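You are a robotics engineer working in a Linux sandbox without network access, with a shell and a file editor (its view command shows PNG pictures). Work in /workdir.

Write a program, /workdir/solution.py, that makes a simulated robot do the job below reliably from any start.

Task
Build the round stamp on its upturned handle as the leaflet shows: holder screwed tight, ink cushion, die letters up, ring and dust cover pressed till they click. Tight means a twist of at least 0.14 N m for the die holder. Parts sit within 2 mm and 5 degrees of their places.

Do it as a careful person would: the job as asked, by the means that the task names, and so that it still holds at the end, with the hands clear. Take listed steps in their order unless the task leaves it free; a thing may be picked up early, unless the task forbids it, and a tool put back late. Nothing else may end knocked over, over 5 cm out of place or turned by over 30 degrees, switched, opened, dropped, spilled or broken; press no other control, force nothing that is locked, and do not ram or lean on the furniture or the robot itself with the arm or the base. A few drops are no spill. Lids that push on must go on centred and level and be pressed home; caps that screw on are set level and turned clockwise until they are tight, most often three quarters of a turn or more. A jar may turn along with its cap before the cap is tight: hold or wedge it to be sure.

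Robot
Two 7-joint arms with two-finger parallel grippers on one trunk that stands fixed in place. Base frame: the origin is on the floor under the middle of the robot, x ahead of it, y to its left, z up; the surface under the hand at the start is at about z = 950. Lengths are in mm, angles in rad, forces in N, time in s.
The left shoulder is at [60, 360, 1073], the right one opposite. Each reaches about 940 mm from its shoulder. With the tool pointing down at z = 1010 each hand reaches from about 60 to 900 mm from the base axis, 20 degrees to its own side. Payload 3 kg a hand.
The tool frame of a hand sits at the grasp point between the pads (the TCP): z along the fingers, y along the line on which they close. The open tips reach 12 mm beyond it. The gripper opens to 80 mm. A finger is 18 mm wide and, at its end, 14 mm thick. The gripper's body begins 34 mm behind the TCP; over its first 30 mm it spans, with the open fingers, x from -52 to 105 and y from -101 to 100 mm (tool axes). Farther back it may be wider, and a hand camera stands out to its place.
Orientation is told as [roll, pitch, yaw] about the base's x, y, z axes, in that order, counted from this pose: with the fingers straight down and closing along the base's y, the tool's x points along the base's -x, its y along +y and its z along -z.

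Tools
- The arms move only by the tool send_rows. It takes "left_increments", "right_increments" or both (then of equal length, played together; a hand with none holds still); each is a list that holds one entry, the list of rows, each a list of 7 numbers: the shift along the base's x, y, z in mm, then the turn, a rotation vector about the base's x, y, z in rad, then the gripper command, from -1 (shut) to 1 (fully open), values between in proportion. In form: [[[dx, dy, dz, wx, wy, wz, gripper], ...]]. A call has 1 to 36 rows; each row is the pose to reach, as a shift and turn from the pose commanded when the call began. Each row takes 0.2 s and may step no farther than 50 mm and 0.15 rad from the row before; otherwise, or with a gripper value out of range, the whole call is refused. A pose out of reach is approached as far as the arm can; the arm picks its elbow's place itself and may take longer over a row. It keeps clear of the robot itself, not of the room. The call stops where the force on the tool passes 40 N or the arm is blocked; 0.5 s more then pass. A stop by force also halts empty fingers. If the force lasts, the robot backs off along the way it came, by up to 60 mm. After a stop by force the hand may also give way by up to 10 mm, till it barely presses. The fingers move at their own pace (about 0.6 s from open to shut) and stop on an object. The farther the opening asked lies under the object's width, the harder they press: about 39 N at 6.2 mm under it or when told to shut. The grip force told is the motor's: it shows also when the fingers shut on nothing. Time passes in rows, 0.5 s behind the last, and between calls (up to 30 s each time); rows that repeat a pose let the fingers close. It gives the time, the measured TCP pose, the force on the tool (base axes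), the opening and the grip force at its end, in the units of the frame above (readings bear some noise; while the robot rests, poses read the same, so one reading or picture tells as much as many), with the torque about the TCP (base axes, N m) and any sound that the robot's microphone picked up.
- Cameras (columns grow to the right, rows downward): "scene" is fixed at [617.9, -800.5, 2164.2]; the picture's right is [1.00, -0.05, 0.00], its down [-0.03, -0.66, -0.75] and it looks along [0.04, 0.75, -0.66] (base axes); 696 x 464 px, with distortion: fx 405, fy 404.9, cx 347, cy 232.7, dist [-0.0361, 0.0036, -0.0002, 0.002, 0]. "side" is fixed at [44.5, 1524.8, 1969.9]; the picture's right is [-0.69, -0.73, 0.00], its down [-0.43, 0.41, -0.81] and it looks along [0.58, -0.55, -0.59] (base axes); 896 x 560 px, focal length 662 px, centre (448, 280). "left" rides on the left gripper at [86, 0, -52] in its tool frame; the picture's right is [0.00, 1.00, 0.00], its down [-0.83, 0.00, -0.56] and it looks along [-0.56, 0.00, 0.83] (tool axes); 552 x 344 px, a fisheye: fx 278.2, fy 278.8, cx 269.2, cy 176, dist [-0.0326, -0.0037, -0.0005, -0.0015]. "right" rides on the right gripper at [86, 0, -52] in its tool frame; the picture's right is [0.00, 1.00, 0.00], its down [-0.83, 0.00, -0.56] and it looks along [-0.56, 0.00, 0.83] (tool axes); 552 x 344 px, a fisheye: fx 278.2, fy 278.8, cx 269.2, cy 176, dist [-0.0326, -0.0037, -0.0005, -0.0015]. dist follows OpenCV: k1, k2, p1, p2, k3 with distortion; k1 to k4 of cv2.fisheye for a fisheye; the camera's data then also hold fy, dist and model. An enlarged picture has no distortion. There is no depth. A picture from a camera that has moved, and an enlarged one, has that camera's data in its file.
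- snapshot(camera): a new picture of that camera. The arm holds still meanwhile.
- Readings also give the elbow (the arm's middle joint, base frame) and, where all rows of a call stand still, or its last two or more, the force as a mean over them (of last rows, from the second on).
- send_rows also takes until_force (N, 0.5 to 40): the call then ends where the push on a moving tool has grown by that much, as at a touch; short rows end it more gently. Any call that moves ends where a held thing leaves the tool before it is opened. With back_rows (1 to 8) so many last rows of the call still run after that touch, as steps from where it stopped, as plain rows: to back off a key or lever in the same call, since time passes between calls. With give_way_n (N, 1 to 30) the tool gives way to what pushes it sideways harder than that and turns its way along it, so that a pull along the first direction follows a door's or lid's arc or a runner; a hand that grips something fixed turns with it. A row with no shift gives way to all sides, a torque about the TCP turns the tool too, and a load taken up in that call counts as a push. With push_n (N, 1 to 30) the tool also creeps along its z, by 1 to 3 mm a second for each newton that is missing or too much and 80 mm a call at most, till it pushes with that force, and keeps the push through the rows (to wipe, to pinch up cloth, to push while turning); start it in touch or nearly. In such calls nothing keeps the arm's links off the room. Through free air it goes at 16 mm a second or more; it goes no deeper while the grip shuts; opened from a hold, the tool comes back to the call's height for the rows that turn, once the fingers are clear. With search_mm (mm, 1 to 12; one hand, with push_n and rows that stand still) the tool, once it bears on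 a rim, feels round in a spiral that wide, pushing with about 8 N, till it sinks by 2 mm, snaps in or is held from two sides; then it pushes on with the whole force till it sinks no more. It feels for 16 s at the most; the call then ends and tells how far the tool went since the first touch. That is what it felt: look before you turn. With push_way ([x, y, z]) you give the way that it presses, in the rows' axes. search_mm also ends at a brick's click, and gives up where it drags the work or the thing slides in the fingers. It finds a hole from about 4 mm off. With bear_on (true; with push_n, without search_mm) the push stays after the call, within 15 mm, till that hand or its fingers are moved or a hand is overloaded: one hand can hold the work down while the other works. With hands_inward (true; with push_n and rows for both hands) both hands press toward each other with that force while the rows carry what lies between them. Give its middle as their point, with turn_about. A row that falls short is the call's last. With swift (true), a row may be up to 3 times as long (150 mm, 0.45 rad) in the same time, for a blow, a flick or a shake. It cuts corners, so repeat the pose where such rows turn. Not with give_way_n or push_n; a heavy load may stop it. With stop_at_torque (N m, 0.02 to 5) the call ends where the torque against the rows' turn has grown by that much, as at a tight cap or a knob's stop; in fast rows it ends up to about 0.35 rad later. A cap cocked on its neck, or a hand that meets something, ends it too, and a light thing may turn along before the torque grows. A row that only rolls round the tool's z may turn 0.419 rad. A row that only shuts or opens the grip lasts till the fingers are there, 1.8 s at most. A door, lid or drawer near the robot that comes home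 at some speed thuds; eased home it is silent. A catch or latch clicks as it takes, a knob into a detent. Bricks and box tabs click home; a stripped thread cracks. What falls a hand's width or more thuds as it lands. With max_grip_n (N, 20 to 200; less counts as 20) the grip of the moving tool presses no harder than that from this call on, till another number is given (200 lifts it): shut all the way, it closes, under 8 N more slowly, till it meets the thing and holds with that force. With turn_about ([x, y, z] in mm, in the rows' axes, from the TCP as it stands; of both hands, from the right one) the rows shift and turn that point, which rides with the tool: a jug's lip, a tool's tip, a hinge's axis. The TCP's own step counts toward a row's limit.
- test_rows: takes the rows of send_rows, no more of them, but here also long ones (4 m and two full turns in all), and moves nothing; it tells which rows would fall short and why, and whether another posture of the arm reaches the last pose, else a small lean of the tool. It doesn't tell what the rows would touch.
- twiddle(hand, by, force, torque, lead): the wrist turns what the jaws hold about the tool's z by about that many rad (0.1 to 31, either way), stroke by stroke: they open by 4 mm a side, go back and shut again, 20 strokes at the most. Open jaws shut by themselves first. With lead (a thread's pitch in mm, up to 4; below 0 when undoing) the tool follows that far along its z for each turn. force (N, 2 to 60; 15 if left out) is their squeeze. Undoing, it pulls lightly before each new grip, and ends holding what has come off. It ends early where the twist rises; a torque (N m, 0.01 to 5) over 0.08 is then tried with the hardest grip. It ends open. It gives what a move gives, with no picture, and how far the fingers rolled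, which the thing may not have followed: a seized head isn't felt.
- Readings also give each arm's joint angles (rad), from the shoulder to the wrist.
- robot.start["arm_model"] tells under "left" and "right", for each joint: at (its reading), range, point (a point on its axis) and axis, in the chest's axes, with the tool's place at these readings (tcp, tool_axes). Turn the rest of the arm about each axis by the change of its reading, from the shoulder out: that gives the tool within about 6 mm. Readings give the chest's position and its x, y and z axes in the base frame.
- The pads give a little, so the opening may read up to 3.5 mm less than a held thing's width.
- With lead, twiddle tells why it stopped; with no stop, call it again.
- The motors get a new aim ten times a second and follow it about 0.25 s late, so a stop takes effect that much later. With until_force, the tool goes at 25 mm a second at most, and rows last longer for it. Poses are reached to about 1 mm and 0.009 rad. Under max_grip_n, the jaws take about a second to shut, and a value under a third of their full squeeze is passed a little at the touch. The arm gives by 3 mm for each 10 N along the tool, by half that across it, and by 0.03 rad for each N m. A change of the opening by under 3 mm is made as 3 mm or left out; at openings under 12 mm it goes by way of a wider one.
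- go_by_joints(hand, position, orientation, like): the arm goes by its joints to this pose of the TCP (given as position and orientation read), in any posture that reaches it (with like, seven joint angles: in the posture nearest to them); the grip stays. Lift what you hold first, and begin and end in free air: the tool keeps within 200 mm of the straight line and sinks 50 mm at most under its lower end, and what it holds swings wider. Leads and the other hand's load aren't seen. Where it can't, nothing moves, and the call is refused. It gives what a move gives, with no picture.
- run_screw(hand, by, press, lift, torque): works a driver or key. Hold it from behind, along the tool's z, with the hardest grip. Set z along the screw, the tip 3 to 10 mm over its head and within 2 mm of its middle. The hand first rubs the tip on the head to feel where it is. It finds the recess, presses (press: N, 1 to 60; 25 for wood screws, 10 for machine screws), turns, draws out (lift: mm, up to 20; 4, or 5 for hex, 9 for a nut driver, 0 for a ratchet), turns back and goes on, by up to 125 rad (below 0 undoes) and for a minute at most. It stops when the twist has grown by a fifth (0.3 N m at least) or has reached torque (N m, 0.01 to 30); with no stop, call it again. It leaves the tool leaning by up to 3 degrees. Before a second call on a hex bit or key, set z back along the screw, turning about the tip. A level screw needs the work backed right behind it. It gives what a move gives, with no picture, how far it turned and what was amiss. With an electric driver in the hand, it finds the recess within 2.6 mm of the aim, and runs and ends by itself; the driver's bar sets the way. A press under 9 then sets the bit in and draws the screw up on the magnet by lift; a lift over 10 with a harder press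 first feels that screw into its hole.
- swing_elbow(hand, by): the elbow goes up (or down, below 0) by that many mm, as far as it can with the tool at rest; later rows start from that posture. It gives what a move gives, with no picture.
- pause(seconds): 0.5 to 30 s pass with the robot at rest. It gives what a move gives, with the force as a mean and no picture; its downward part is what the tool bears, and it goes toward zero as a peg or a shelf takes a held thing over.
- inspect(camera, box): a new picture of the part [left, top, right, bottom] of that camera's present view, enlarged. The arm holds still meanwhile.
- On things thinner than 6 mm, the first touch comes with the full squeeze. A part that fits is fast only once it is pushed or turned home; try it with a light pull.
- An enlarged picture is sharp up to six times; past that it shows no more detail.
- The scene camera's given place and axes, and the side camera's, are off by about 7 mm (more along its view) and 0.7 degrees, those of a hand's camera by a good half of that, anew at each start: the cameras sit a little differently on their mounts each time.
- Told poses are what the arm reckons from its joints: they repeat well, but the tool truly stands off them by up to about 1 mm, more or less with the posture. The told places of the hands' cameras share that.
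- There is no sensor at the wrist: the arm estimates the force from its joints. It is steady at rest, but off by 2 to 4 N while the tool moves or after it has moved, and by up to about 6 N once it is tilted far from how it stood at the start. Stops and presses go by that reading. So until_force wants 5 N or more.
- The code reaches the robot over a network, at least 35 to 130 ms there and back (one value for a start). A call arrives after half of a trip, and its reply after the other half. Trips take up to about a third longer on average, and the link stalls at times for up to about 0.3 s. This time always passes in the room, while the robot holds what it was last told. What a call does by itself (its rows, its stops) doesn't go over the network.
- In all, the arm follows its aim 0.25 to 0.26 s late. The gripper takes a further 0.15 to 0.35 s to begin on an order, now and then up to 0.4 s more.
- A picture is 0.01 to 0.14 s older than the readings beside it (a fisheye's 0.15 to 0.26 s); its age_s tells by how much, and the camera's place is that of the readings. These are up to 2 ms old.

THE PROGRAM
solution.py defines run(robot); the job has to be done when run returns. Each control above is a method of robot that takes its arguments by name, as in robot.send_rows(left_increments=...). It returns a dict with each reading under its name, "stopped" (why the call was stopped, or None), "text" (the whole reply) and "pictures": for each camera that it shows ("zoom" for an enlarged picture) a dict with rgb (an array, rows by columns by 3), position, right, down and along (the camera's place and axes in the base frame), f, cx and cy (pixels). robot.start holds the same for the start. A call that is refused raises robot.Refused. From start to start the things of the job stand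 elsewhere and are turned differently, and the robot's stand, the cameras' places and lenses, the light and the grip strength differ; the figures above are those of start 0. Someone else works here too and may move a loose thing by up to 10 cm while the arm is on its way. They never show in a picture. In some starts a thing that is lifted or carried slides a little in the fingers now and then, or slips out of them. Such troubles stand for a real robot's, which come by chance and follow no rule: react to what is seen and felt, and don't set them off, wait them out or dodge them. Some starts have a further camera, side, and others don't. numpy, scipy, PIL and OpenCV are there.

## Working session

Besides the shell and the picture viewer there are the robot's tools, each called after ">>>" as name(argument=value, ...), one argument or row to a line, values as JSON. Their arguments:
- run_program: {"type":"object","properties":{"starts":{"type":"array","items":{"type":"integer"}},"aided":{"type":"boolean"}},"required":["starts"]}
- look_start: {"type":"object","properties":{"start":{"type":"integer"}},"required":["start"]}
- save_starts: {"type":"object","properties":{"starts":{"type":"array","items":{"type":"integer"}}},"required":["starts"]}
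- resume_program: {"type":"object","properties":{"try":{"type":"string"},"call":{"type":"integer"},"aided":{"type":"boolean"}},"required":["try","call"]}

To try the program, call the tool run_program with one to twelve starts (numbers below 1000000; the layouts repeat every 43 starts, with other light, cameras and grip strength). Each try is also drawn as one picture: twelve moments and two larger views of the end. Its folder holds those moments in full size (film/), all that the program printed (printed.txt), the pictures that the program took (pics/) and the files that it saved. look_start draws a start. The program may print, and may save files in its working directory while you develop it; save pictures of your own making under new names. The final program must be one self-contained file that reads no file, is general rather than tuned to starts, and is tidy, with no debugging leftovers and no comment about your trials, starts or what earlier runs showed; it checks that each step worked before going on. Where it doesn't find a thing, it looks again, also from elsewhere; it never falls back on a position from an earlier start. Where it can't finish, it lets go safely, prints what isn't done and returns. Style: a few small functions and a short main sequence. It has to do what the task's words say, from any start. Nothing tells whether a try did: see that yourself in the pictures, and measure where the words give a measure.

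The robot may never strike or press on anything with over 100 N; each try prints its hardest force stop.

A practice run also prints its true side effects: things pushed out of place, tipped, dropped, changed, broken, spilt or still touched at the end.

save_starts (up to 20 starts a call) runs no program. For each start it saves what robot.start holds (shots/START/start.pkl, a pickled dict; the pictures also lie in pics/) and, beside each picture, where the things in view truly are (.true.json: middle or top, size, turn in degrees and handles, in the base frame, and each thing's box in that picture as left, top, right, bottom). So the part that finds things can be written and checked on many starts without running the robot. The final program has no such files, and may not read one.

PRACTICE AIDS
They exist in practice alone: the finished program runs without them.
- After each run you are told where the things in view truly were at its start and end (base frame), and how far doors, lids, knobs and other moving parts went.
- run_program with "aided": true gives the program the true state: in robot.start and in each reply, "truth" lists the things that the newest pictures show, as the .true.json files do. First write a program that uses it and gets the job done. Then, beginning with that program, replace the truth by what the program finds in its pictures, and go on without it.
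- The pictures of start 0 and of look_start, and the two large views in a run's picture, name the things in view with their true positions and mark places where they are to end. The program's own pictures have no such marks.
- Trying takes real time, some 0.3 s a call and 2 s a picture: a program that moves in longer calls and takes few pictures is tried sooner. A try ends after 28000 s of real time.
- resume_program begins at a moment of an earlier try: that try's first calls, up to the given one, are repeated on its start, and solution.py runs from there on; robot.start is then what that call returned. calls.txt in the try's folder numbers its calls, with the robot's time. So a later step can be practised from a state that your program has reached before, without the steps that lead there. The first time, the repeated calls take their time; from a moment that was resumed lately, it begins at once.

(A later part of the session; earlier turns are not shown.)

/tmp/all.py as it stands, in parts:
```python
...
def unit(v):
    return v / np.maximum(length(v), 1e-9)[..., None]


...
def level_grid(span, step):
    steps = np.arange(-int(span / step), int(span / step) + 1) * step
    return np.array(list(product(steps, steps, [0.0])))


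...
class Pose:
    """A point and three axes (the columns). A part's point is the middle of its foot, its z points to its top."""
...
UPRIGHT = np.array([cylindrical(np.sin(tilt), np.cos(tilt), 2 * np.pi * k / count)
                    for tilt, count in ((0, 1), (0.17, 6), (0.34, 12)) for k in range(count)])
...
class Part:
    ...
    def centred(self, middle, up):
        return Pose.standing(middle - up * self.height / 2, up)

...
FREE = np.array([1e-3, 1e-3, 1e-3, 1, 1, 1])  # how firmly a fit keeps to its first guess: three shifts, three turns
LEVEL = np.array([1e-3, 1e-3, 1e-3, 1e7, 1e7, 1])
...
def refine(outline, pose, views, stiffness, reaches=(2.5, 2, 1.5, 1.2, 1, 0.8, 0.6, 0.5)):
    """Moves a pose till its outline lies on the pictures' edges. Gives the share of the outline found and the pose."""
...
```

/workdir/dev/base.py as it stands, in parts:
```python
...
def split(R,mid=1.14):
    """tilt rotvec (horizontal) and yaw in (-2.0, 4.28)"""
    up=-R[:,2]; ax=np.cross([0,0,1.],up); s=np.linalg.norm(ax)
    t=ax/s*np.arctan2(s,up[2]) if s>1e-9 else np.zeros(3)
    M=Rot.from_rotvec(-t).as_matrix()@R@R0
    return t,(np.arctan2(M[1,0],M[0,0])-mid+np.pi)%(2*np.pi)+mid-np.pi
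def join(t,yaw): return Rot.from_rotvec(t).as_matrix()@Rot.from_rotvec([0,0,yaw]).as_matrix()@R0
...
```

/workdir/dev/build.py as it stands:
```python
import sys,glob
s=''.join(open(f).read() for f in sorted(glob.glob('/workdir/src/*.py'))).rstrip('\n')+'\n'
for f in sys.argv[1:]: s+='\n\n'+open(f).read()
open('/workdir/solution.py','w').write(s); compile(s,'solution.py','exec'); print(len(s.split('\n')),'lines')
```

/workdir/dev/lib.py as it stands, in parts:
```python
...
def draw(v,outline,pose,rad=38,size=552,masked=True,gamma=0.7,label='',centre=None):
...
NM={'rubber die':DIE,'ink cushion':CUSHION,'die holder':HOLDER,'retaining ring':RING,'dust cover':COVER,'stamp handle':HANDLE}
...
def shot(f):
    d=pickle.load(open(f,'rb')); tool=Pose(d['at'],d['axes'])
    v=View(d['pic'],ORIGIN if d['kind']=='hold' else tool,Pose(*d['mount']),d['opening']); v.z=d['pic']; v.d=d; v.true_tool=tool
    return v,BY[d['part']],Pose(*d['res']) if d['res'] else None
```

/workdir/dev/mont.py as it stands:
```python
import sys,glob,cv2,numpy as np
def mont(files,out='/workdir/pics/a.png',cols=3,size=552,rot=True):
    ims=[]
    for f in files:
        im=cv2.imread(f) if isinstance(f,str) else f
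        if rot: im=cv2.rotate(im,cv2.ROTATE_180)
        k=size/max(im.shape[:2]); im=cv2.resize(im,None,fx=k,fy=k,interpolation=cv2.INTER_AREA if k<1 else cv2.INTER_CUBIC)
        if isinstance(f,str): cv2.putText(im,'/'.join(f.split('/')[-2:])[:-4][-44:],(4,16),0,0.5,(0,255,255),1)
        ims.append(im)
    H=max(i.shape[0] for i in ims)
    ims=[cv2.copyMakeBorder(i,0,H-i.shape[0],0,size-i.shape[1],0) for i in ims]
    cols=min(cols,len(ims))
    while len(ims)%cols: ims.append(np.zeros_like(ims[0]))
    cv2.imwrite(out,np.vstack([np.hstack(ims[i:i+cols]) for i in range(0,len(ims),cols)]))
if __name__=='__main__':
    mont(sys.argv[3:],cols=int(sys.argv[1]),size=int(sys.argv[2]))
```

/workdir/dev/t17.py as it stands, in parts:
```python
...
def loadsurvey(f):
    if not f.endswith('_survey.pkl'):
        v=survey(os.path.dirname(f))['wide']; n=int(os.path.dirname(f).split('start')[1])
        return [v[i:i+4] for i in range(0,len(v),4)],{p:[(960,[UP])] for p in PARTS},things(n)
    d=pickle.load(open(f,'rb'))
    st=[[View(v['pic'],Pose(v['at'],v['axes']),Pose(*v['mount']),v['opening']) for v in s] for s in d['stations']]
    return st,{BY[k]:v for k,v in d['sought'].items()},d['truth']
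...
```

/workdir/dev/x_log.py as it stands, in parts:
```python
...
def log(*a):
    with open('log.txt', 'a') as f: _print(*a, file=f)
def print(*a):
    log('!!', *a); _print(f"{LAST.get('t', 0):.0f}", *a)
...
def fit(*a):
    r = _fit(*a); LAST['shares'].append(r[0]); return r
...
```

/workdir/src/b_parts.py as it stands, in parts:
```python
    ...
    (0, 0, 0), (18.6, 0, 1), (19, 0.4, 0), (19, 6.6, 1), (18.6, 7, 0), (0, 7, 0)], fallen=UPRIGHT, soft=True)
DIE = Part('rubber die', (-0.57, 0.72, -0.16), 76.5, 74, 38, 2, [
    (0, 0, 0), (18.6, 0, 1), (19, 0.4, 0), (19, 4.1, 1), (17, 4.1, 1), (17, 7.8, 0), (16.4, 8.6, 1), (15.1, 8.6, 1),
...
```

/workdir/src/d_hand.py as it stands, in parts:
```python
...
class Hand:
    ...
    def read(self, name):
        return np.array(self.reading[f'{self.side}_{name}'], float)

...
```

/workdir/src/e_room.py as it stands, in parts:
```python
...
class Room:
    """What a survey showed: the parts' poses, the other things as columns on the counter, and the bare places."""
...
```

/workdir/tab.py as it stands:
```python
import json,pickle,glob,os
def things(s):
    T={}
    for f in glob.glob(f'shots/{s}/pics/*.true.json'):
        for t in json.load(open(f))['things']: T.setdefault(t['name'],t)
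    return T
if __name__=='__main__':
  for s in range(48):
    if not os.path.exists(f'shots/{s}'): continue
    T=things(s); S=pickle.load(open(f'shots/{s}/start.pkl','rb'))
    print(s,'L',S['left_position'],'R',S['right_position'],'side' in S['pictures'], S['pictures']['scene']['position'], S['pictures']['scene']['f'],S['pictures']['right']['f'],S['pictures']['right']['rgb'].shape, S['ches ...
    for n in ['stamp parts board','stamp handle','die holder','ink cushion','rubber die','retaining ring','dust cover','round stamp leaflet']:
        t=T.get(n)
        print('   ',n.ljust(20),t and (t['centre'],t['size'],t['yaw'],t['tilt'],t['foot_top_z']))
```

View /workdir/runs/031_start4/film.png

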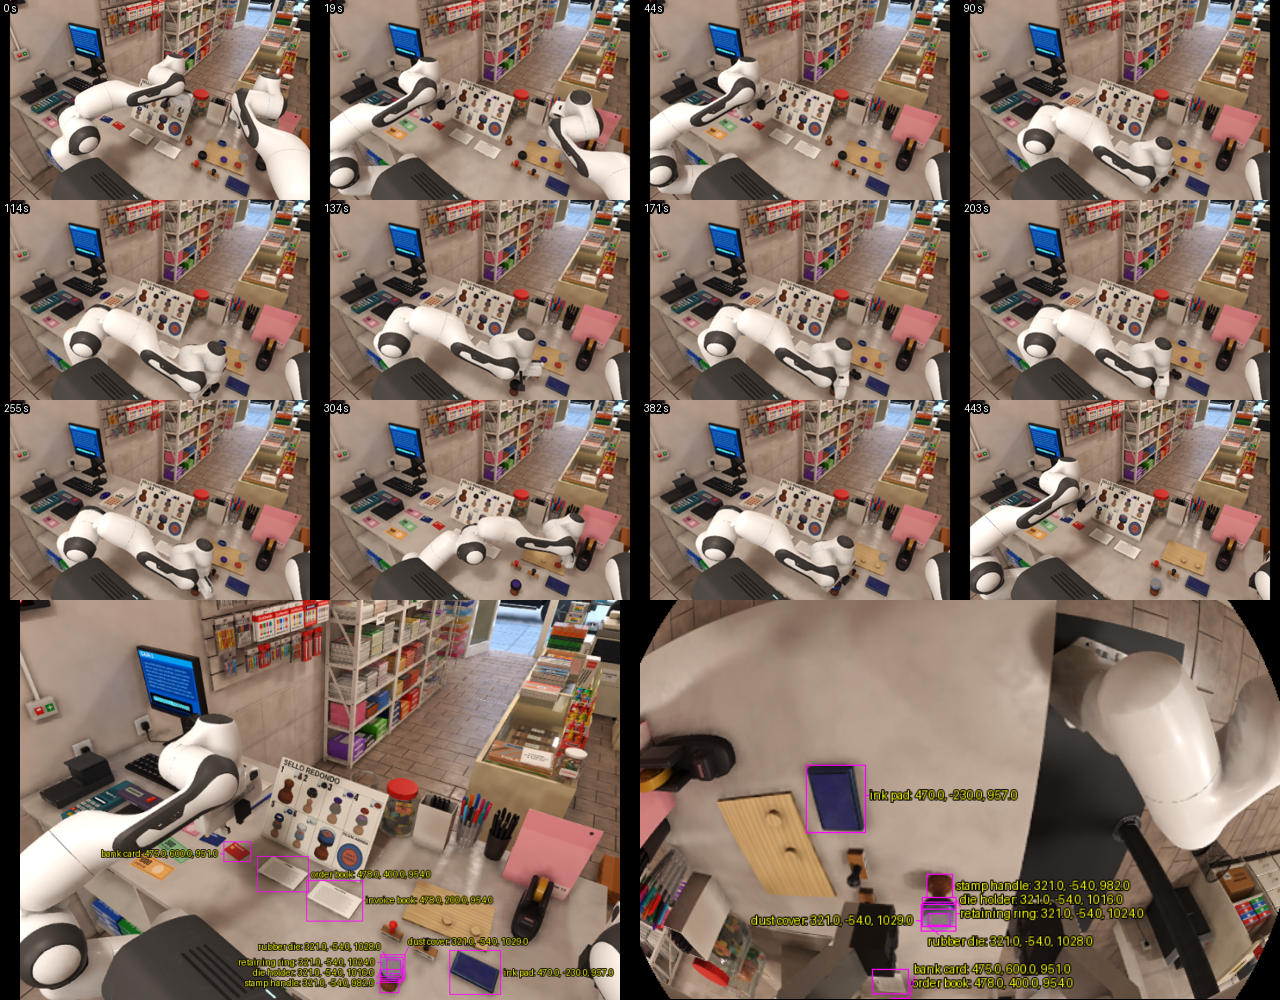

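```bash
cd /workdir; grep -h "before handle" runs/031*/log.txt; cat > dev/t22.py <<'E'
from lib import *
import glob
INV={v:k for k,v in NM.items()}
for f in sorted(glob.glob('runs/0[23]*/*_look_*.pkl')):
    v,part,res=shot(f)
    if res is None or INV[part] not in v.d['truth'] or part.name.split()[-1] not in sys.argv: continue
    t=v.d['truth'][INV[part]]
    s,p=refine(part.outline,res,[v],LEVEL if t['tilt']<3 else FREE)
    print(f[5:],v.d['side'],f'{s:.2f}',p(part.middle)-t['centre'],t['centre'],t.get('foot_top_z'),t['size'])
E
python3 dev/t22.py die cushion ring
```

```text
 120.7 l before handle [319.0, -52.0, 982.0] -131.0 holder [319.0, -52.0, 1021.0] -112.0 rel 19.0
 122.6 l before handle [350.0, -52.0, 982.0] -87.0 holder [350.0, -52.0, 1021.0] 39.0 rel 126.0
026_start27/128_look_cushion.pkl right 0.96 [ 0.66 -0.39  0.36] [725.0, 0.0, 973.0] [970.0, 977.0] [38.0, 38.0, 7.0]
026_start27/148_look_cushion.pkl left 0.87 [-0.73 -0.83 -1.72] [462.0, 123.0, 953.0] [950.0, 957.0] [38.0, 38.0, 7.0]
026_start27/150_look_cushion.pkl left 0.97 [ 0.62 -0.42  0.31] [462.0, 260.0, 953.0] [950.0, 957.0] [38.0, 38.0, 7.0]
026_start27/153_look_die.pkl right 0.88 [-0.14  0.33  0.59] [725.0, -80.0, 974.0] [970.0, 979.0] [38.0, 38.0, 9.0]
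026_start27/156_look_die.pkl right 0.89 [0.41 0.16 0.32] [508.0, -294.0, 954.0] [950.0, 959.0] [38.0, 38.0, 9.0]
026_start27/159_look_die.pkl right 0.89 [0.03 0.16 0.58] [508.0, -294.0, 954.0] [950.0, 959.0] [38.0, 38.0, 9.0]
026_start27/177_look_die.pkl right 0.56 [0.24 0.44 8.32] [505.0, -234.0, 954.0] [950.0, 959.0] [38.0, 38.0, 9.0]
026_start27/178_look_die.pkl right 0.59 [ 4.44 -4.3  15.13] [505.0, -234.0, 954.0] [950.0, 959.0] [38.0, 38.0, 9.0]
026_start27/195_look_die.pkl right 0.51 [-3.89 -4.67  6.78] [505.0, -234.0, 954.0] [950.0, 959.0] [38.0, 38.0, 9.0]
026_start27/196_look_die.pkl right 0.53 [-0.57 -8.78 11.86] [505.0, -234.0, 954.0] [950.0, 959.0] [38.0, 38.0, 9.0]
026_start27/213_look_die.pkl right 0.51 [-4.16 -5.13  7.36] [505.0, -234.0, 954.0] [950.0, 959.0] [38.0, 38.0, 9.0]
026_start27/214_look_die.pkl right 0.53 [-0.68 -9.27 12.18] [505.0, -234.0, 954.0] [950.0, 959.0] [38.0, 38.0, 9.0]
026_start37/054_look_cushion.pkl left 0.97 [ 0.24 -0.18  0.13] [585.0, -83.0, 973.0] [970.0, 977.0] [38.0, 38.0, 7.0]
026_start37/057_look_die.pkl left 0.89 [-0.26 -0.05  0.72] [584.0, -163.0, 974.0] [970.0, 979.0] [38.0, 38.0, 9.0]
026_start37/060_look_die.pkl left 0.88 [-0.06  0.21  0.34] [318.0, 151.0, 954.0] [950.0, 959.0] [38.0, 38.0, 9.0]
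026_start37/063_look_ring.pkl left 0.88 [-0.21 -0.14  0.9 ] [665.0, -11.0, 966.0] [959.0, 974.0] [54.0, 54.0, 15.0]
026_start37/066_look_ring.pkl left 0.85 [ 0.1  -0.52 -0.33] [327.0, -72.0, 1024.0] [1016.0, 1031.0] [54.0, 54.0, 15.0]
026_start37/069_look_ring.pkl right 0.83 [-0.11 -0.27  0.19] [327.0, -72.0, 1024.0] [1016.0, 1031.0] [54.0, 54.0, 15.0]
031_start4/035_look_cushion.pkl left 0.96 [ 0.01 -0.55  0.36] [579.0, -120.0, 973.0] [970.0, 977.0] [38.0, 38.0, 7.0]
031_start4/039_look_die.pkl left 0.90 [ 0.26 -1.    1.55] [586.0, -199.0, 974.0] [970.0, 979.0] [38.0, 38.0, 9.0]
031_start4/043_look_ring.pkl left 0.84 [ 0.36 -0.82  0.98] [705.0, -71.0, 965.0] [948.0, 982.0] [54.0, 54.0, 15.0]
031_start4/046_look_ring.pkl left 0.86 [-0.74  0.   -0.33] [322.0, -54.0, 1025.0] [1017.0, 1032.0] [54.0, 54.0, 15.0]
031_start4/049_look_ring.pkl right 0.86 [-0.16 -0.01 -0.17] [322.0, -54.0, 1024.0] [1016.0, 1031.0] [54.0, 54.0, 15.0]
031_start6/035_look_cushion.pkl left 0.96 [ 0.01 -0.48  0.28] [635.0, -88.0, 973.0] [970.0, 977.0] [38.0, 38.0, 7.0]
031_start6/039_look_die.pkl right 0.89 [ 0.3  -0.13  1.33] [626.0, -168.0, 974.0] [970.0, 979.0] [38.0, 38.0, 9.0]
031_start6/043_look_ring.pkl right 0.91 [ 0.23 -0.21  2.75] [757.0, -49.0, 966.0] [959.0, 974.0] [54.0, 54.0, 15.0]
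031_start6/046_look_ring.pkl right 0.87 [-0.04 -0.03  0.54] [356.0, -58.0, 1025.0] [1017.0, 1032.0] [54.0, 54.0, 15.0]
031_start6/049_look_ring.pkl right 0.86 [-0.64 -0.28  0.16] [357.0, -57.0, 1024.0] [1016.0, 1031.0] [54.0, 54.0, 15.0]
```

```bash
cd /workdir; sed -i "s/76.5, 74, 38, 2, \[/76.5, 74, 38, 1.4, [/" src/b_parts.py; grep -n "^DIE" src/b_parts.py; python3 dev/build.py dev/x_log.py; cat > dev/sumlog.py <<'E'
import sys,re,glob
for d in sys.argv[1:]:
    L=open(d+'/log.txt').read().split('\n'); print('=====',d)
    rel=[l.split('rel')[-1].strip() for l in L if ' before handle' in l or ' wring ' in l]
    print('rel',rel,'snaps',sum('snap' in l for l in L),'strokes',sum('send 12 push' in l for l in L))
    for l in L:
        if l.startswith('!!') or 'False' in l or ('STOP' in l and 'until=' not in l) or 'thud' in l or 'out of' in l or 'inexact' in l and max(map(abs,map(float,re.findall(r'-?[\d.]+',l.split('inexact')[1]))))>1.2: print(l[:230])
        m=re.search(r'err=\[(.*?)\]',l)
        if m:
            e=list(map(float,m[1].split()))
            if max(abs(e[0]),abs(e[1]))>1.5 or abs(e[2])>2.2: print(l[:230])
    print(' '.join(l.split('==')[0].strip()+l.split('==')[1].split('stamp')[0].replace(' True','') for l in L if '==' in l))
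E
```

```text
82:DIE = Part('rubber die', (-0.57, 0.72, -0.16), 76.5, 74, 38, 1.4, [
1131 lines
```

>>> run_program(
  starts=[27,37,7,10,12,13,15,17],
  aided=true,
)

```text
start 27: the program ran to its end; ended at 609 s after 292 calls; force stops 0; side effects: none; picture: runs/032_start27/film.png
truly, at the start (base frame, mm): stamp handle middle [739.0, 212.0, 982.0], turned -86.0 degrees; ink cushion middle [725.0, 0.0, 973.0], turned -90.0 degrees; rubber die middle [725.0, -80.0, 974.0], turned -90.0 degrees; die holder middle [723.0, 130.0, 969.0], turned 166.0 degrees; retaining ring middle [862.0, 98.0, 964.0], turned -13.0 degrees; dust cover middle [795.0, -100.0, 968.0], turned 82.0 degrees; invoice book middle [628.0, 300.0, 954.0], turned -90.0 degrees; ink pad middle [620.0, -130.0, 957.0], turned -90.0 degrees; order book middle [628.0, 500.0, 954.0], turned -90.0 degrees; copia fiel stamp middle [608.0, 0.0, 980.0], turned -90.0 degrees; tape dispenser middle [896.0, -220.0, 989.0], turned -94.0 degrees; tape dispenser roll middle [940.0, -224.0, 1022.0], turned to 0.0 degrees (shut 0.0, open 360.0); pagado stamp middle [608.0, 100.0, 980.0], turned -90.0 degrees; stamp parts board middle [765.0, 0.0, 960.0], turned -90.0 degrees; round stamp leaflet middle [868.0, 474.0, 1083.0], turned -89.0 degrees; pink counter display middle [1054.0, -211.0, 1092.0], turned -90.0 degrees
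truly, at the end (base frame, mm): stamp handle middle [795.0, 155.0, 969.0], turned -135.0 degrees; ink cushion middle [725.0, 0.0, 973.0], turned -90.0 degrees; rubber die middle [725.0, -80.0, 974.0], turned -90.0 degrees; die holder middle [723.0, 130.0, 969.0], turned 166.0 degrees; retaining ring middle [862.0, 98.0, 964.0], turned -13.0 degrees; dust cover middle [795.0, -100.0, 968.0], turned 82.0 degrees
truly, parts that move: tape dispenser roll turns from 0 (shut) to 360 (open) degrees: 0 at the start, 0 to 0 on the way, 0 at the end
94 the handle is not in the fingers; looking again
176 the handle is not where it was; looking again
260 the handle is not where it was; looking again
341 the handle is not where it was; looking again
424 the handle is not where it was; looking again
510 the handle is not where it was; looking again
598 the handle is not where it was; looking again
598 Not built in: handle, die holder, ink cushion, rubber die, retaining ring, dust cover

start 37: the program ran to its end; ended at 2232 s after 1253 calls; force stops 0; side effects: none; picture: runs/032_start37/film.png
truly, at the start (base frame, mm): stamp handle middle [589.0, 132.0, 982.0], turned -75.0 degrees; ink cushion middle [585.0, -83.0, 973.0], turned -91.0 degrees; rubber die middle [584.0, -163.0, 974.0], turned -91.0 degrees; die holder middle [583.0, 17.0, 971.0], turned 80.0 degrees; retaining ring middle [665.0, -11.0, 966.0], turned -142.0 degrees; dust cover middle [692.0, -133.0, 968.0], turned 26.0 degrees; round stamp leaflet middle [670.0, 393.0, 1083.0], turned -93.0 degrees; invoice book middle [478.0, 200.0, 954.0], turned -90.0 degrees; copia fiel stamp middle [458.0, -100.0, 980.0], turned -90.0 degrees; ink pad middle [470.0, -230.0, 957.0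], turned -90.0 degrees; pagado stamp middle [458.0, 0.0, 980.0], turned -90.0 degrees; red jar lid middle [915.0, 184.0, 1124.0], turned -90.0 degrees; order book middle [478.0, 400.0, 954.0], turned -90.0 degrees; highlighter middle [887.0, 174.0, 1051.0], turned 19.0 degrees; stamp parts board middle [625.0, -84.0, 960.0], turned -91.0 degrees; highlighter middle [895.0, 206.0, 1038.0], turned -48.0 degrees
truly, at the end (base frame, mm): stamp handle middle [325.0, -35.0, 982.0], turned -27.0 degrees; ink cushion middle [325.0, -35.0, 1021.0], turned -99.0 degrees; rubber die middle [326.0, -34.0, 1029.0], turned -92.0 degrees; die holder middle [325.0, -35.0, 1016.0], turned -114.0 degrees; retaining ring middle [325.0, -35.0, 1024.0], turned -180.0 degrees; dust cover middle [325.0, -35.0, 1029.0], turned 19.0 degrees; order book middle [478.0, 400.0, 954.0], turned -90.0 degrees; ink pad middle [470.0, -230.0, 957.0], turned -90.0 degrees; invoice book middle [478.0, 200.0, 954.0], turned -90.0 degrees; bank card middle [475.0, 600.0, 951.0], turned -98.0 degrees; round stamp leaflet middle [670.0, 393.0, 1083.0], turned -93.0 degrees
truly, parts that move: tape dispenser roll turns from 0 (shut) to 360 (open) degrees: 0 at the start, 0 to 0 on the way, 0 at the end
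114 the die holder is not where it was; looking again
478 the die holder is not screwed home; looking again
804 the die holder is not screwed home; looking again
1131 the die holder is not screwed home; looking again
1460 the die holder is not screwed home; looking again
1788 the die holder is not screwed home; looking again

start 7: the program ran to its end; ended at 853 s after 463 calls; force stops 0; side effects: none; picture: runs/032_start7/film.png
truly, at the start (base frame, mm): stamp handle middle [700.0, 265.0, 982.0], turned -61.0 degrees; ink cushion middle [689.0, 22.0, 973.0], turned -90.0 degrees; rubber die middle [689.0, -58.0, 974.0], turned -90.0 degrees; die holder middle [688.0, 102.0, 971.0], turned -90.0 degrees; retaining ring middle [758.0, 134.0, 966.0], turned -176.0 degrees; dust cover middle [774.0, 17.0, 968.0], turned 97.0 degrees; invoice book middle [578.0, 350.0, 954.0], turned -90.0 degrees; pagado stamp middle [558.0, 150.0, 980.0], turned -90.0 degrees; ink pad middle [570.0, -80.0, 957.0], turned -90.0 degrees; copia fiel stamp middle [558.0, 50.0, 980.0], turned -90.0 degrees; order book middle [578.0, 550.0, 954.0], turned -90.0 degrees; stamp parts board middle [729.0, 22.0, 960.0], turned -90.0 degrees
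truly, at the end (base frame, mm): stamp handle middle [402.0, -57.0, 982.0], turned -13.0 degrees; ink cushion middle [402.0, -57.0, 1021.0], turned -107.0 degrees; rubber die middle [403.0, -56.0, 1028.0], turned 170.0 degrees; die holder middle [402.0, -57.0, 1016.0], turned -16.0 degrees; retaining ring middle [402.0, -57.0, 1024.0], turned -139.0 degrees; dust cover middle [402.0, -57.0, 1029.0], turned 74.0 degrees; invoice book middle [578.0, 350.0, 954.0], turned -90.0 degrees
truly, parts that move: tape dispenser roll turns from 0 (shut) to 360 (open) degrees: 0 at the start, 0 to 0 on the way, 0 at the end
116 the die holder is not in the fingers; looking again
473 the ink cushion is not in the fingers; looking again
606 the rubber die is not in the fingers; looking again

start 10: the program ran to its end; ended at 924 s after 508 calls; force stops 0; side effects: none; picture: runs/032_start10/film.png
truly, at the start (base frame, mm): stamp handle middle [722.0, 220.0, 982.0], turned -54.0 degrees; ink cushion middle [675.0, 0.0, 973.0], turned -90.0 degrees; rubber die middle [675.0, -80.0, 974.0], turned -90.0 degrees; die holder middle [666.0, 130.0, 969.0], turned -18.0 degrees; retaining ring middle [758.0, 63.0, 966.0], turned -168.0 degrees; dust cover middle [807.0, -12.0, 966.0], turned 83.0 degrees; invoice book middle [578.0, 300.0, 954.0], turned -90.0 degrees; ink pad middle [570.0, -130.0, 957.0], turned -90.0 degrees; order book middle [578.0, 500.0, 954.0], turned -90.0 degrees; copia fiel stamp middle [558.0, 0.0, 980.0], turned -90.0 degrees; pagado stamp middle [558.0, 100.0, 980.0], turned -90.0 degrees; stamp parts board middle [715.0, 0.0, 960.0], turned -90.0 degrees
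truly, at the end (base frame, mm): stamp handle middle [403.0, -58.0, 982.0], turned 40.0 degrees; ink cushion middle [402.0, -59.0, 1021.0], turned -123.0 degrees; rubber die middle [403.0, -58.0, 1028.0], turned -120.0 degrees; die holder middle [403.0, -58.0, 1016.0], turned 76.0 degrees; retaining ring middle [403.0, -58.0, 1024.0], turned 170.0 degrees; dust cover middle [403.0, -58.0, 1029.0], turned -165.0 degrees; order book middle [578.0, 500.0, 954.0], turned -90.0 degrees; invoice book middle [578.0, 300.0, 954.0], turned -90.0 degrees
truly, parts that move: tape dispenser roll turns from 0 (shut) to 360 (open) degrees: 0 at the start, 0 to 0 on the way, 0 at the end
108 the die holder is not where it was; looking again
476 the die holder is not screwed home; looking again

start 12: the program did not end by itself; ended at 44 s after 38 calls; force stops 0; side effects: none; picture: runs/032_start12/film.png
truly, at the start (base frame, mm): stamp handle middle [732.0, 124.0, 982.0], turned -95.0 degrees; ink cushion middle [696.0, -108.0, 973.0], turned -85.0 degrees; rubber die middle [704.0, -188.0, 974.0], turned -85.0 degrees; die holder middle [769.0, 33.0, 968.0], turned 157.0 degrees; retaining ring middle [797.0, -154.0, 966.0], turned -12.0 degrees; dust cover middle [656.0, 9.0, 965.0], turned -139.0 degrees; ink pad middle [570.0, -230.0, 957.0], turned -90.0 degrees; copia fiel stamp middle [558.0, -100.0, 980.0], turned -90.0 degrees; invoice book middle [578.0, 200.0, 954.0], turned -90.0 degrees; stamp parts board middle [736.0, -104.0, 960.0], turned -85.0 degrees; tape dispenser roll middle [890.0, -324.0, 1022.0], turned to 0.0 degrees (shut 0.0, open 360.0); tape dispenser middle [846.0, -320.0, 989.0], turned -94.0 degrees; order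 book middle [578.0, 400.0, 954.0], turned -90.0 degrees; round stamp leaflet middle [774.0, 387.0, 1083.0], turned -93.0 degrees; pagado stamp middle [558.0, 0.0, 980.0], turned -90.0 degrees; pink counter display middle [1004.0, -311.0, 1092.0], turned -90.0 degrees
truly, at the end (base frame, mm): stamp handle middle [732.0, 124.0, 982.0], turned -95.0 degrees; ink cushion middle [696.0, -108.0, 973.0], turned -85.0 degrees; rubber die middle [704.0, -188.0, 974.0], turned -85.0 degrees; die holder middle [769.0, 33.0, 968.0], turned 157.0 degrees; retaining ring middle [797.0, -154.0, 966.0], turned -12.0 degrees; dust cover middle [656.0, 9.0, 965.0], turned -139.0 degrees; order book middle [578.0, 400.0, 954.0], turned -90.0 degrees
truly, parts that move: tape dispenser roll turns from 0 (shut) to 360 (open) degrees: 0 at the start, 0 to 0 on the way, 0 at the end

start 13: the program ran to its end; ended at 1144 s after 637 calls; force stops 0; side effects: none; picture: runs/032_start13/film.png
truly, at the start (base frame, mm): stamp handle middle [686.0, 187.0, 982.0], turned -97.0 degrees; ink cushion middle [625.0, -39.0, 973.0], turned -94.0 degrees; rubber die middle [619.0, -119.0, 974.0], turned -94.0 degrees; die holder middle [669.0, 53.0, 971.0], turned 173.0 degrees; retaining ring middle [749.0, 67.0, 964.0], turned -130.0 degrees; dust cover middle [738.0, -43.0, 968.0], turned 53.0 degrees; round stamp leaflet middle [744.0, 459.0, 1083.0], turned -96.0 degrees; order book middle [528.0, 450.0, 954.0], turned -90.0 degrees; copia fiel stamp middle [508.0, -50.0, 980.0], turned -90.0 degrees; invoice book middle [528.0, 250.0, 954.0], turned -90.0 degrees; ink pad middle [520.0, -180.0, 957.0], turned -90.0 degrees; pagado stamp middle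 [508.0, 50.0, 980.0], turned -90.0 degrees; stamp parts board middle [665.0, -42.0, 960.0], turned -94.0 degrees; bank card middle [525.0, 650.0, 951.0], turned -98.0 degrees; red jar lid middle [966.0, 234.0, 1124.0], turned -90.0 degrees; highlighter middle [937.0, 224.0, 1051.0], turned 19.0 degrees
truly, at the end (base frame, mm): stamp handle middle [363.0, -48.0, 982.0], turned 152.0 degrees; ink cushion middle [363.0, -49.0, 1021.0], turned -62.0 degrees; rubber die middle [363.0, -48.0, 1028.0], turned -107.0 degrees; die holder middle [363.0, -48.0, 1016.0], turned -119.0 degrees; retaining ring middle [363.0, -48.0, 1024.0], turned -95.0 degrees; dust cover middle [363.0, -48.0, 1029.0], turned 56.0 degrees; order book middle [528.0, 450.0, 954.0], turned -90.0 degrees; invoice book middle [528.0, 250.0, 954.0], turned -90.0 degrees
truly, parts that move: tape dispenser roll turns from 0 (shut) to 360 (open) degrees: 0 at the start, 0 to 0 on the way, 0 at the end
401 the die holder is not screwed home; looking again
733 the die holder is not screwed home; looking again

start 15: the program ran to its end; ended at 475 s after 277 calls; force stops 1, the hardest at 40 N; side effects: none; picture: runs/032_start15/film.png
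truly, at the start (base frame, mm): stamp handle middle [673.0, 125.0, 982.0], turned -70.0 degrees; ink cushion middle [645.0, -118.0, 973.0], turned -87.0 degrees; rubber die middle [649.0, -197.0, 974.0], turned -87.0 degrees; die holder middle [567.0, 34.0, 962.0], turned -85.0 degrees; retaining ring middle [761.0, -10.0, 965.0], turned 173.0 degrees; dust cover middle [758.0, -221.0, 966.0], turned -88.0 degrees; invoice book middle [528.0, 200.0, 954.0], turned -90.0 degrees; pagado stamp middle [508.0, 0.0, 980.0], turned -90.0 degrees; copia fiel stamp middle [508.0, -100.0, 980.0], turned -90.0 degrees; ink pad middle [520.0, -230.0, 957.0], turned -90.0 degrees; order book middle [528.0, 400.0, 954.0], turned -90.0 degrees; stamp parts board middle [685.0, -116.0, 960.0], turned -87.0 degrees; round stamp leaflet middle [720.0, 467.0, 1083.0], turned -96.0 degrees
truly, at the end (base frame, mm): stamp handle middle [350.0, -60.0, 982.0], turned 133.0 degrees; ink cushion middle [349.0, -60.0, 1021.0], turned -81.0 degrees; rubber die middle [350.0, -60.0, 1028.0], turned -82.0 degrees; die holder middle [350.0, -60.0, 1016.0], turned 147.0 degrees; retaining ring middle [350.0, -60.0, 1024.0], turned -122.0 degrees; dust cover middle [350.0, -60.0, 1029.0], turned 66.0 degrees; order book middle [528.0, 400.0, 954.0], turned -90.0 degrees; ink pad middle [520.0, -230.0, 957.0], turned -90.0 degrees; invoice book middle [528.0, 200.0, 954.0], turned -90.0 degrees; bank card middle [525.0, 600.0, 951.0], turned -98.0 degrees
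truly, parts that move: tape dispenser roll turns from 0 (shut) to 360 (open) degrees: 0 at the start, 0 to 0 on the way, 0 at the end

start 17: the program did not end by itself; ended at 45 s after 38 calls; force stops 0; side effects: none; picture: runs/032_start17/film.png
truly, at the start (base frame, mm): stamp handle middle [582.0, 56.0, 982.0], turned -94.0 degrees; ink cushion middle [590.0, -128.0, 973.0], turned -99.0 degrees; rubber die middle [578.0, -207.0, 974.0], turned -99.0 degrees; die holder middle [523.0, -23.0, 962.0], turned 103.0 degrees; retaining ring middle [707.0, -17.0, 965.0], turned -177.0 degrees; dust cover middle [697.0, -175.0, 968.0], turned 129.0 degrees; copia fiel stamp middle [458.0, -150.0, 980.0], turned -90.0 degrees; ink pad middle [470.0, -280.0, 957.0], turned -90.0 degrees; invoice book middle [478.0, 150.0, 954.0], turned -90.0 degrees; stamp parts board middle [630.0, -134.0, 960.0], turned -99.0 degrees; round stamp leaflet middle [703.0, 390.0, 1083.0], turned -97.0 degrees; order book middle [478.0, 350.0, 954.0], turned -90.0 degrees; pagado stamp middle [458.0, -50.0, 980.0], turned -90.0 degrees; tape dispenser roll middle [790.0, -374.0, 1022.0], turned to 0.0 degrees (shut 0.0, open 360.0); tape dispenser middle [745.0, -371.0, 989.0], turned -94.0 degrees; red jar lid middle [915.0, 134.0, 1124.0], turned -90.0 degrees
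truly, at the end (base frame, mm): stamp handle middle [582.0, 56.0, 982.0], turned -94.0 degrees; ink cushion middle [590.0, -128.0, 973.0], turned -99.0 degrees; rubber die middle [578.0, -207.0, 974.0], turned -99.0 degrees; die holder middle [523.0, -23.0, 962.0], turned 103.0 degrees; retaining ring middle [707.0, -17.0, 965.0], turned -177.0 degrees; dust cover middle [697.0, -175.0, 968.0], turned 129.0 degrees; order book middle [478.0, 350.0, 954.0], turned -90.0 degrees; ink pad middle [470.0, -280.0, 957.0], turned -90.0 degrees; bank card middle [475.0, 550.0, 951.0], turned -98.0 degrees; copia fiel stamp middle [458.0, -150.0, 980.0], turned -90.0 degrees
truly, parts that move: tape dispenser roll turns from 0 (shut) to 360 (open) degrees: 0 at the start, 0 to 0 on the way, 0 at the end
```

```bash
cd /workdir; for s in 12 17; do echo == $s; tail -15 runs/032_start$s/printed.txt; cat runs/032_start$s/log.txt; done; python3 dev/sumlog.py runs/032_start{27,37,7,10,13,15}
```

```text
== 12
== 17
===== runs/032_start27
rel [] snaps 0 strokes 0
  93.8 l   send 4 p [ 739.3  211.4 1050.6] yaw=-1.83 F [-0.6 -0.8 -0.4] Tz -0.14 w 0.0 STOP row 4 (left hand): the held thing left the tool; the commanded pose is now the measured one 
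!! the handle is not in the fingers; looking again
!! the handle is not where it was; looking again
!! the handle is not where it was; looking again
!! the handle is not where it was; looking again
!! the handle is not where it was; looking again
!! the handle is not where it was; looking again
!! the handle is not where it was; looking again
 598.4 == handle False stamp None
!! Not built in: handle, die holder, ink cushion, rubber die, retaining ring, dust cover
598.4 handle False 
===== runs/032_start37
rel ['267.0', '273.0'] snaps 2 strokes 80
!! the die holder is not where it was; looking again
!! the die holder is not screwed home; looking again
!! the die holder is not screwed home; looking again
!! the die holder is not screwed home; looking again
!! the die holder is not screwed home; looking again
!! the die holder is not screwed home; looking again
110.1 handle  2068.1 die holder  2107.2 ink cushion  2144.9 rubber die  2187.7 retaining ring  2229.1 dust cover 
===== runs/032_start7
rel ['357.0', '356.0'] snaps 2 strokes 11
 116.0 l   send 4 p [ 687.7  101.3 1030.6] yaw=-1.84 F [-0.5  2.4 -0.3] Tz -0.08 w 12.0 STOP row 4 (left hand): the held thing left the tool; the commanded pose is now the measured one 
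!! the die holder is not in the fingers; looking again
 473.3 l   send 4 p [ 688.9   20.8 1030.8] yaw=-2.09 F [-0.7  1.8  0.3] Tz -0.04 w 16.2 STOP row 4 (left hand): the held thing left the tool; the commanded pose is now the measured one 
!! the ink cushion is not in the fingers; looking again
 605.8 r   send 11 p [ 490.   -18.5 1047.8] yaw=1.63 F [ 1.6 -1.  -1. ] Tz 0.08 w 0.0 STOP row 7 (right hand): the held thing left the tool; the commanded pose is now the measured one 
!! the rubber die is not in the fingers; looking again
102.8 handle  457.6 die holder  590.6 ink cushion  750.4 rubber die  804.9 retaining ring  849.3 dust cover 
===== runs/032_start10
rel ['36.0', '37.0'] snaps 2 strokes 23
!! the die holder is not where it was; looking again
!! the die holder is not screwed home; looking again
104.4 handle  744.7 die holder  783.1 ink cushion  819.4 rubber die  867.0 retaining ring  920.1 dust cover 
===== runs/032_start13
rel ['90.0', '89.0'] snaps 2 strokes 35
!! the die holder is not screwed home; looking again
!! the die holder is not screwed home; looking again
107.9 handle  966.6 die holder  1002.7 ink cushion  1038.3 rubber die  1088.9 retaining ring  1140.2 dust cover 
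===== runs/032_start15
rel ['15.0', '15.0', '14.0'] snaps 2 strokes 6
 269.1 l   send 4 p [ 349.5  -58.2 1028.5] yaw=-1.37 F [-1.   1.   3.4] Tz -0.08 w 43.3 STOP row 4 (left hand): the force on the tool passed its limit at 40 N (the readings are from after the stop); the commanded pose is n 
 269.1 l wring False handle [350.0, -58.0, 982.0] -118.0 holder [350.0, -58.0, 1016.0] -103.0 rel 15.0
102.6 handle  294.8 die holder  331.5 ink cushion  372.2 rubber die  419.1 retaining ring  471.5 dust cover cat: runs/032_start12/log.txt: No such file or directory
cat: runs/032_start17/log.txt: No such file or directory
```

```bash
cd /workdir; for s in 12 17; do ls runs/032_start$s runs/032_start$s/*/ | head -50 | tr '\n' ' '; cat runs/032_start$s/printed.txt; tail -3 runs/032_start$s/calls.txt; done; free -m; nproc; cat /sys/fs/cgroup/memory.max 2>/dev/null
```

```text
runs/032_start12: 018_survey.pkl calls.txt film film.png pics printed.txt solution.py  runs/032_start12/film/: 00_0s.png 01_8s.png 02_8s.png 03_13s.png 04_19s.png 05_26s.png 06_26s.png 07_31s.png 08_37s.png 09_43s.png 10_43s.png 11_44s.png  runs/032_start12/pics/: 000_left.json 000_left.png 000_right.json 000_right.png 000_scene.json 000_scene.png 000_side.json 000_side.png 005_zoom.json 005_zoom.png 006_zoom.json 006_zoom.png 009_zoom.json 009_zoom.png 011_zoom.json 011_zoom.png 013_zoom.json 013_zoom.png 015_zoom.json 015_zoom.png 018_zoom.json 018_zoom.png 020_zoom.json 020_zoom.png 022_zoom.json 022_zoom.png 36 39.9 s send_rows
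37 39.9 s inspect
38 43.5 s send_rows
runs/032_start17: 018_survey.pkl calls.txt film film.png pics printed.txt solution.py  runs/032_start17/film/: 00_0s.png 01_8s.png 02_8s.png 03_13s.png 04_18s.png 05_27s.png 06_27s.png 07_32s.png 08_37s.png 09_45s.png 10_45s.png 11_45s.png  runs/032_start17/pics/: 000_left.json 000_left.png 000_right.json 000_right.png 000_scene.json 000_scene.png 000_side.json 000_side.png 005_zoom.json 005_zoom.png 006_zoom.json 006_zoom.png 009_zoom.json 009_zoom.png 011_zoom.json 011_zoom.png 013_zoom.json 013_zoom.png 016_zoom.json 016_zoom.png 018_zoom.json 018_zoom.png 020_zoom.json 020_zoom.png 022_zoom.json 022_zoom.png 36 41.6 s send_rows
37 41.7 s inspect
38 45.3 s send_rows
               total        used        free      shared  buff/cache   available
Mem:            3984         296        3765          13          93        3688
Swap:              0           0           0
2
```

```bash
cd /workdir; cut -c1-200 runs/032_start27/log.txt; grep -E "stroke|push_=30" runs/032_start37/log.txt | sed -n '13,30p' | cut -c1-170
```

```text
  47.0 survey handle=[739. 214. 945.]/0 holder=[723. 127. 952.]/18 cushion=[725.   0. 964.]/1 die=[725. -80. 966.]/3 ring=[861.  99. 951.]/13 cover=[ 795. -101.  955.]/5
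  81.5 l #19 look handle share [0.8] at=[739.46 212.04 950.1 ] d=[ 0.02 -2.07  5.53] tilt=0.0 err=[0.46 0.04 0.1 ] ttilt=0
  86.9 l   send 14 until=6 p [ 739.8  212.7 1004.9] yaw=-1.83 F [-0.1  1.3  0.3] Tz -0.01 w 45.8  
  92.6 l grip handle [ 739.1  212.5 1004.3] lean [-0.  0.] yaw=-1.83 w 28.0 F [-0.7  1.5  0.2] 
  93.8 l   send 4 p [ 739.3  211.4 1050.6] yaw=-1.83 F [-0.6 -0.8 -0.4] Tz -0.14 w 0.0 STOP row 4 (left hand): the held thing left the tool; the commanded pose is now the measured one 
!! the handle is not in the fingers; looking again
  95.6 l   back from [ 739.4  211.3 1050.5]
 139.6 survey handle=[795. 301. 996.]/98 holder=[723. 128. 951.]/14 cushion=[725.   0. 964.]/2 die=[725. -80. 966.]/4 ring=[861.  99. 951.]/14 cover=[ 796. -101.  955.]/6
 176.5 l #36 look handle share [0.54 0.55] the handle is not where it was
!! the handle is not where it was; looking again
 179.3 l   back from [ 796.1  310.  1056.8]
 225.4 survey handle=[770. 175. 971.]/100 holder=[723. 127. 952.]/18 cushion=[725.   0. 964.]/1 die=[725. -80. 966.]/4 ring=[861.  99. 951.]/12 cover=[ 795. -101.  955.]/4
 260.0 l #53 look handle share [0.4  0.57] the handle is not where it was
!! the handle is not where it was; looking again
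 262.8 l   back from [ 777.1  170.9 1032.8]
 306.6 survey handle=[814. 327. 970.]/4 holder=[723. 128. 951.]/14 cushion=[725.   0. 964.]/2 die=[725. -80. 966.]/6 ring=[861.  98. 951.]/13 cover=[ 795. -101.  954.]/5
 341.1 l #70 look handle share [0.45 0.51] the handle is not where it was
!! the handle is not where it was; looking again
 343.7 l   back from [ 806.6  323.3 1086.5]
 387.3 survey handle=[797. 307. 994.]/98 holder=[723. 128. 951.]/17 cushion=[726.   0. 964.]/2 die=[725. -80. 966.]/5 ring=[862.  99. 951.]/13 cover=[ 796. -101.  954.]/4
 424.4 l #87 look handle share [0.54 0.64] the handle is not where it was
!! the handle is not where it was; looking again
 427.0 l   back from [ 797.2  313.9 1055.5]
 473.2 survey handle=[801. 307. 992.]/99 holder=[723. 128. 952.]/18 cushion=[725.   0. 964.]/0 die=[725. -80. 966.]/3 ring=[861.  99. 951.]/13 cover=[ 795. -101.  954.]/4
 510.5 l #104 look handle share [0.54 0.65] the handle is not where it was
!! the handle is not where it was; looking again
 513.3 l   back from [ 800.2  314.5 1052.2]
 561.3 survey handle=[796. 303. 994.]/96 holder=[723. 127. 952.]/16 cushion=[725.   0. 964.]/2 die=[725. -80. 966.]/3 ring=[861.  99. 951.]/13 cover=[ 796. -101.  953.]/5
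 598.4 l #121 look handle share [0.47 0.55] the handle is not where it was
!! the handle is not where it was; looking again
 598.4 == handle False stamp None
!! Not built in: handle, die holder, ink cushion, rubber die, retaining ring, dust cover
 601.2 l   back from [ 797.7  311.5 1056.3]
 308.2 r   send 6 push_=30 p [ 318.4  -51.8 1033.4] yaw=4.04 F [-3.1 -6.6 30.1] Tz -0.01 w 42.6  
 312.1 r   send 12 push_=30 p [ 319.3  -50.6 1031.6] yaw=-0.65 F [-1.  -3.5 30.1] Tz 0.19 w 42.6  
 312.1 r stroke handle [319.0, -50.0, 982.0] 142.0 holder [319.0, -50.0, 1016.0] 64.0 rel 282.0
 326.4 r   send 6 push_=30 p [ 318.1  -51.6 1033. ] yaw=4.04 F [-2.1 -5.4 29.9] Tz 0.04 w 42.6  
 330.2 r   send 12 push_=30 p [ 319.6  -50.6 1031.6] yaw=-0.65 F [ 2.4 -1.2 28.5] Tz 0.24 w 42.6  
 330.2 r stroke handle [320.0, -51.0, 982.0] -123.0 holder [320.0, -51.0, 1016.0] 155.0 rel 278.0
 344.6 r   send 6 push_=30 p [ 318.4  -52.  1033. ] yaw=4.04 F [-3.2 -6.8 31. ] Tz 0.14 w 42.6  
 348.4 r   send 12 push_=30 p [ 320.   -50.5 1031.4] yaw=-0.65 F [ 2.8 -2.2 28.6] Tz 0.26 w 42.6  
 348.4 r stroke handle [320.0, -51.0, 982.0] -32.0 holder [320.0, -51.0, 1016.0] -114.0 rel 278.0
 361.7 r   send 6 push_=30 p [ 318.5  -52.  1032.7] yaw=4.04 F [-3.2 -6.3 30.1] Tz 0.14 w 42.6  
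 365.5 r   send 12 push_=30 p [ 320.2  -51.  1031.1] yaw=-0.65 F [ 4.5 -1.3 28.7] Tz 0.2 w 42.6  
 365.5 r stroke handle [321.0, -51.0, 982.0] 59.0 holder [321.0, -51.0, 1016.0] -24.0 rel 277.0
 379.7 r   send 6 push_=30 p [ 318.8  -50.8 1032.3] yaw=4.04 F [-2.6 -7.3 30. ] Tz 0.06 w 42.6  
 383.7 r   send 12 push_=30 p [ 320.3  -50.1 1030.3] yaw=-0.66 F [ 2.  -2.  31.9] Tz 0.22 w 42.6  
 383.7 r stroke handle [321.0, -51.0, 982.0] 150.0 holder [321.0, -51.0, 1016.0] 66.0 rel 276.0
 397.0 r   send 6 push_=30 p [ 318.9  -51.7 1031.1] yaw=4.04 F [-3.5 -5.7 31.3] Tz 0.12 w 42.6  
 401.0 r   send 12 push_=30 p [ 320.1  -50.4 1029.9] yaw=-0.66 F [ 2.5 -0.1 30.5] Tz 0.11 w 42.8  
 401.0 r stroke handle [320.0, -51.0, 982.0] -120.0 holder [320.0, -51.0, 1016.0] 156.0 rel 276.0
```

```bash
cd /workdir; cat > dev/t23.py <<'E'
from t17 import *
import resource
st,sought,truth=loadsurvey(sys.argv[1]); t0=time.time(); c0=time.process_time()
r=Room(st,sought,[]); print({p.name:v.at.round() for p,v in r.poses.items()},time.time()-t0,time.process_time()-c0,resource.getrusage(resource.RUSAGE_SELF).ru_maxrss/1e3,'MB')
E
python3 dev/t23.py runs/032_start12/018_survey.pkl; python3 dev/t23.py runs/032_start17/018_survey.pkl; python3 dev/t23.py runs/032_start27/052_survey.pkl; dmesg 2>/dev/null | tail -5; ls -la --time-style=full-iso runs/032_start*/018_survey.pkl runs/032_start*/printed.txt | awk '{print $7,$9}'; ls dev
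```

```text
{'handle': array([733., 126., 947.]), 'die holder': array([774.,  31., 957.]), 'ink cushion': array([ 698., -108.,  966.]), 'rubber die': array([ 705., -188.,  967.]), 'retaining ring': array([ 798., -153.,  954.]), 'dust cover': array([658.,   9., 955.])} 46.44850015640259 53.282254945999995 820.552 MB
{'handle': array([583.,  56., 949.]), 'die holder': array([524., -24., 948.]), 'ink cushion': array([ 592., -129.,  968.]), 'rubber die': array([ 580., -208.,  971.]), 'retaining ring': array([709., -19., 956.]), 'dust cover': array([ 700., -175.,  958.])} 45.14440608024597 51.985585505 856.868 MB
{'handle': array([770., 175., 971.]), 'die holder': array([723., 127., 952.]), 'ink cushion': array([725.,   0., 964.]), 'rubber die': array([725., -80., 966.]), 'retaining ring': array([861.,  99., 951.]), 'dust cover': array([ 795., -101.,  955.])} 60.91249656677246 68.031314822 821.076 MB
09:38:56.699097136 runs/032_start10/018_survey.pkl
09:53:06.112579361 runs/032_start10/printed.txt
09:39:15.423097820 runs/032_start12/018_survey.pkl
09:38:27.845114860 runs/032_start12/printed.txt
09:38:58.323097195 runs/032_start13/018_survey.pkl
09:57:22.783137562 runs/032_start13/printed.txt
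09:38:56.235097119 runs/032_start15/018_survey.pkl
09:38:07.587333827 runs/032_start15/printed.txt
09:39:16.935097875 runs/032_start17/018_survey.pkl
09:38:28.010471280 runs/032_start17/printed.txt
09:39:16.463097858 runs/032_start27/018_survey.pkl
09:58:36.866703347 runs/032_start27/printed.txt
09:39:17.143097883 runs/032_start37/018_survey.pkl
10:23:50.395195588 runs/032_start37/printed.txt
09:38:57.979097182 runs/032_start7/018_survey.pkl
09:56:51.707838455 runs/032_start7/printed.txt
__pycache__
base.py
build.py
cal1.py
grid1.py
grid2.py
lib.py
mont.py
pads1.py
pads2.py
pads3.py
prof1.py
st1.py
sumlog.py
t1.py
t10.py
t11.py
t12.py
t13.py
t14.py
t15.py
t16.py
t17.py
t18.py
t19.py
t2.py
t20.py
t21.py
t22.py
t23.py
t3.py
t4.py
t5.py
t6.py
t7.py
t8.py
t9.py
v1.py
v2.py
v3.py
x_log.py
x_survey.py
```

```bash
cd /workdir; cat > dev/v4.py <<'E'
from lib import *
ims=[]
for f in sys.argv[1:]:
    v,part,res=shot(f); d=v.d
    g=Pose(*d['guess']) if d['guess'] else res
    t=d['truth'].get({v:k for k,v in NM.items()}[part]); print(f,t and (t['centre'],t['tilt'],t['yaw']))
    if res is None:
        middle=g(part.middle); shifts = np.vstack([level_grid(12, 1) + unit(middle - v.eye) * depth for depth in (-8, -4, 0, 4, 8)])
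        s,res=max((fit(part.outline,[part.centred(middle,up) for up in ups],shifts,v,FREE) for ups in (UPRIGHT,part.fallen)),key=first); print(s,res(part.middle),res.z)
    ims.append(draw(v,part.outline,res,rad=55,size=500,label=f[-22:]))
cv2.imwrite('pics/a.png',np.hstack(ims))
E
python3 dev/v4.py runs/032_start27/{036,053,104}_look_handle.pkl
```

```text
runs/032_start27/036_look_handle.pkl ([795.0, 155.0, 969.0], 102, -135.0)
0.5508035752606774 [816.32 315.47 995.39] [ 0.9   0.38 -0.19]
runs/032_start27/053_look_handle.pkl ([795.0, 155.0, 969.0], 102, -135.0)
0.5671190044442732 [796.37 158.01 970.17] [ 0.87 -0.45 -0.22]
runs/032_start27/104_look_handle.pkl ([795.0, 155.0, 969.0], 102, -135.0)
0.6494055989641757 [802.54 329.88 989.93] [ 0.05  0.97 -0.25]
```

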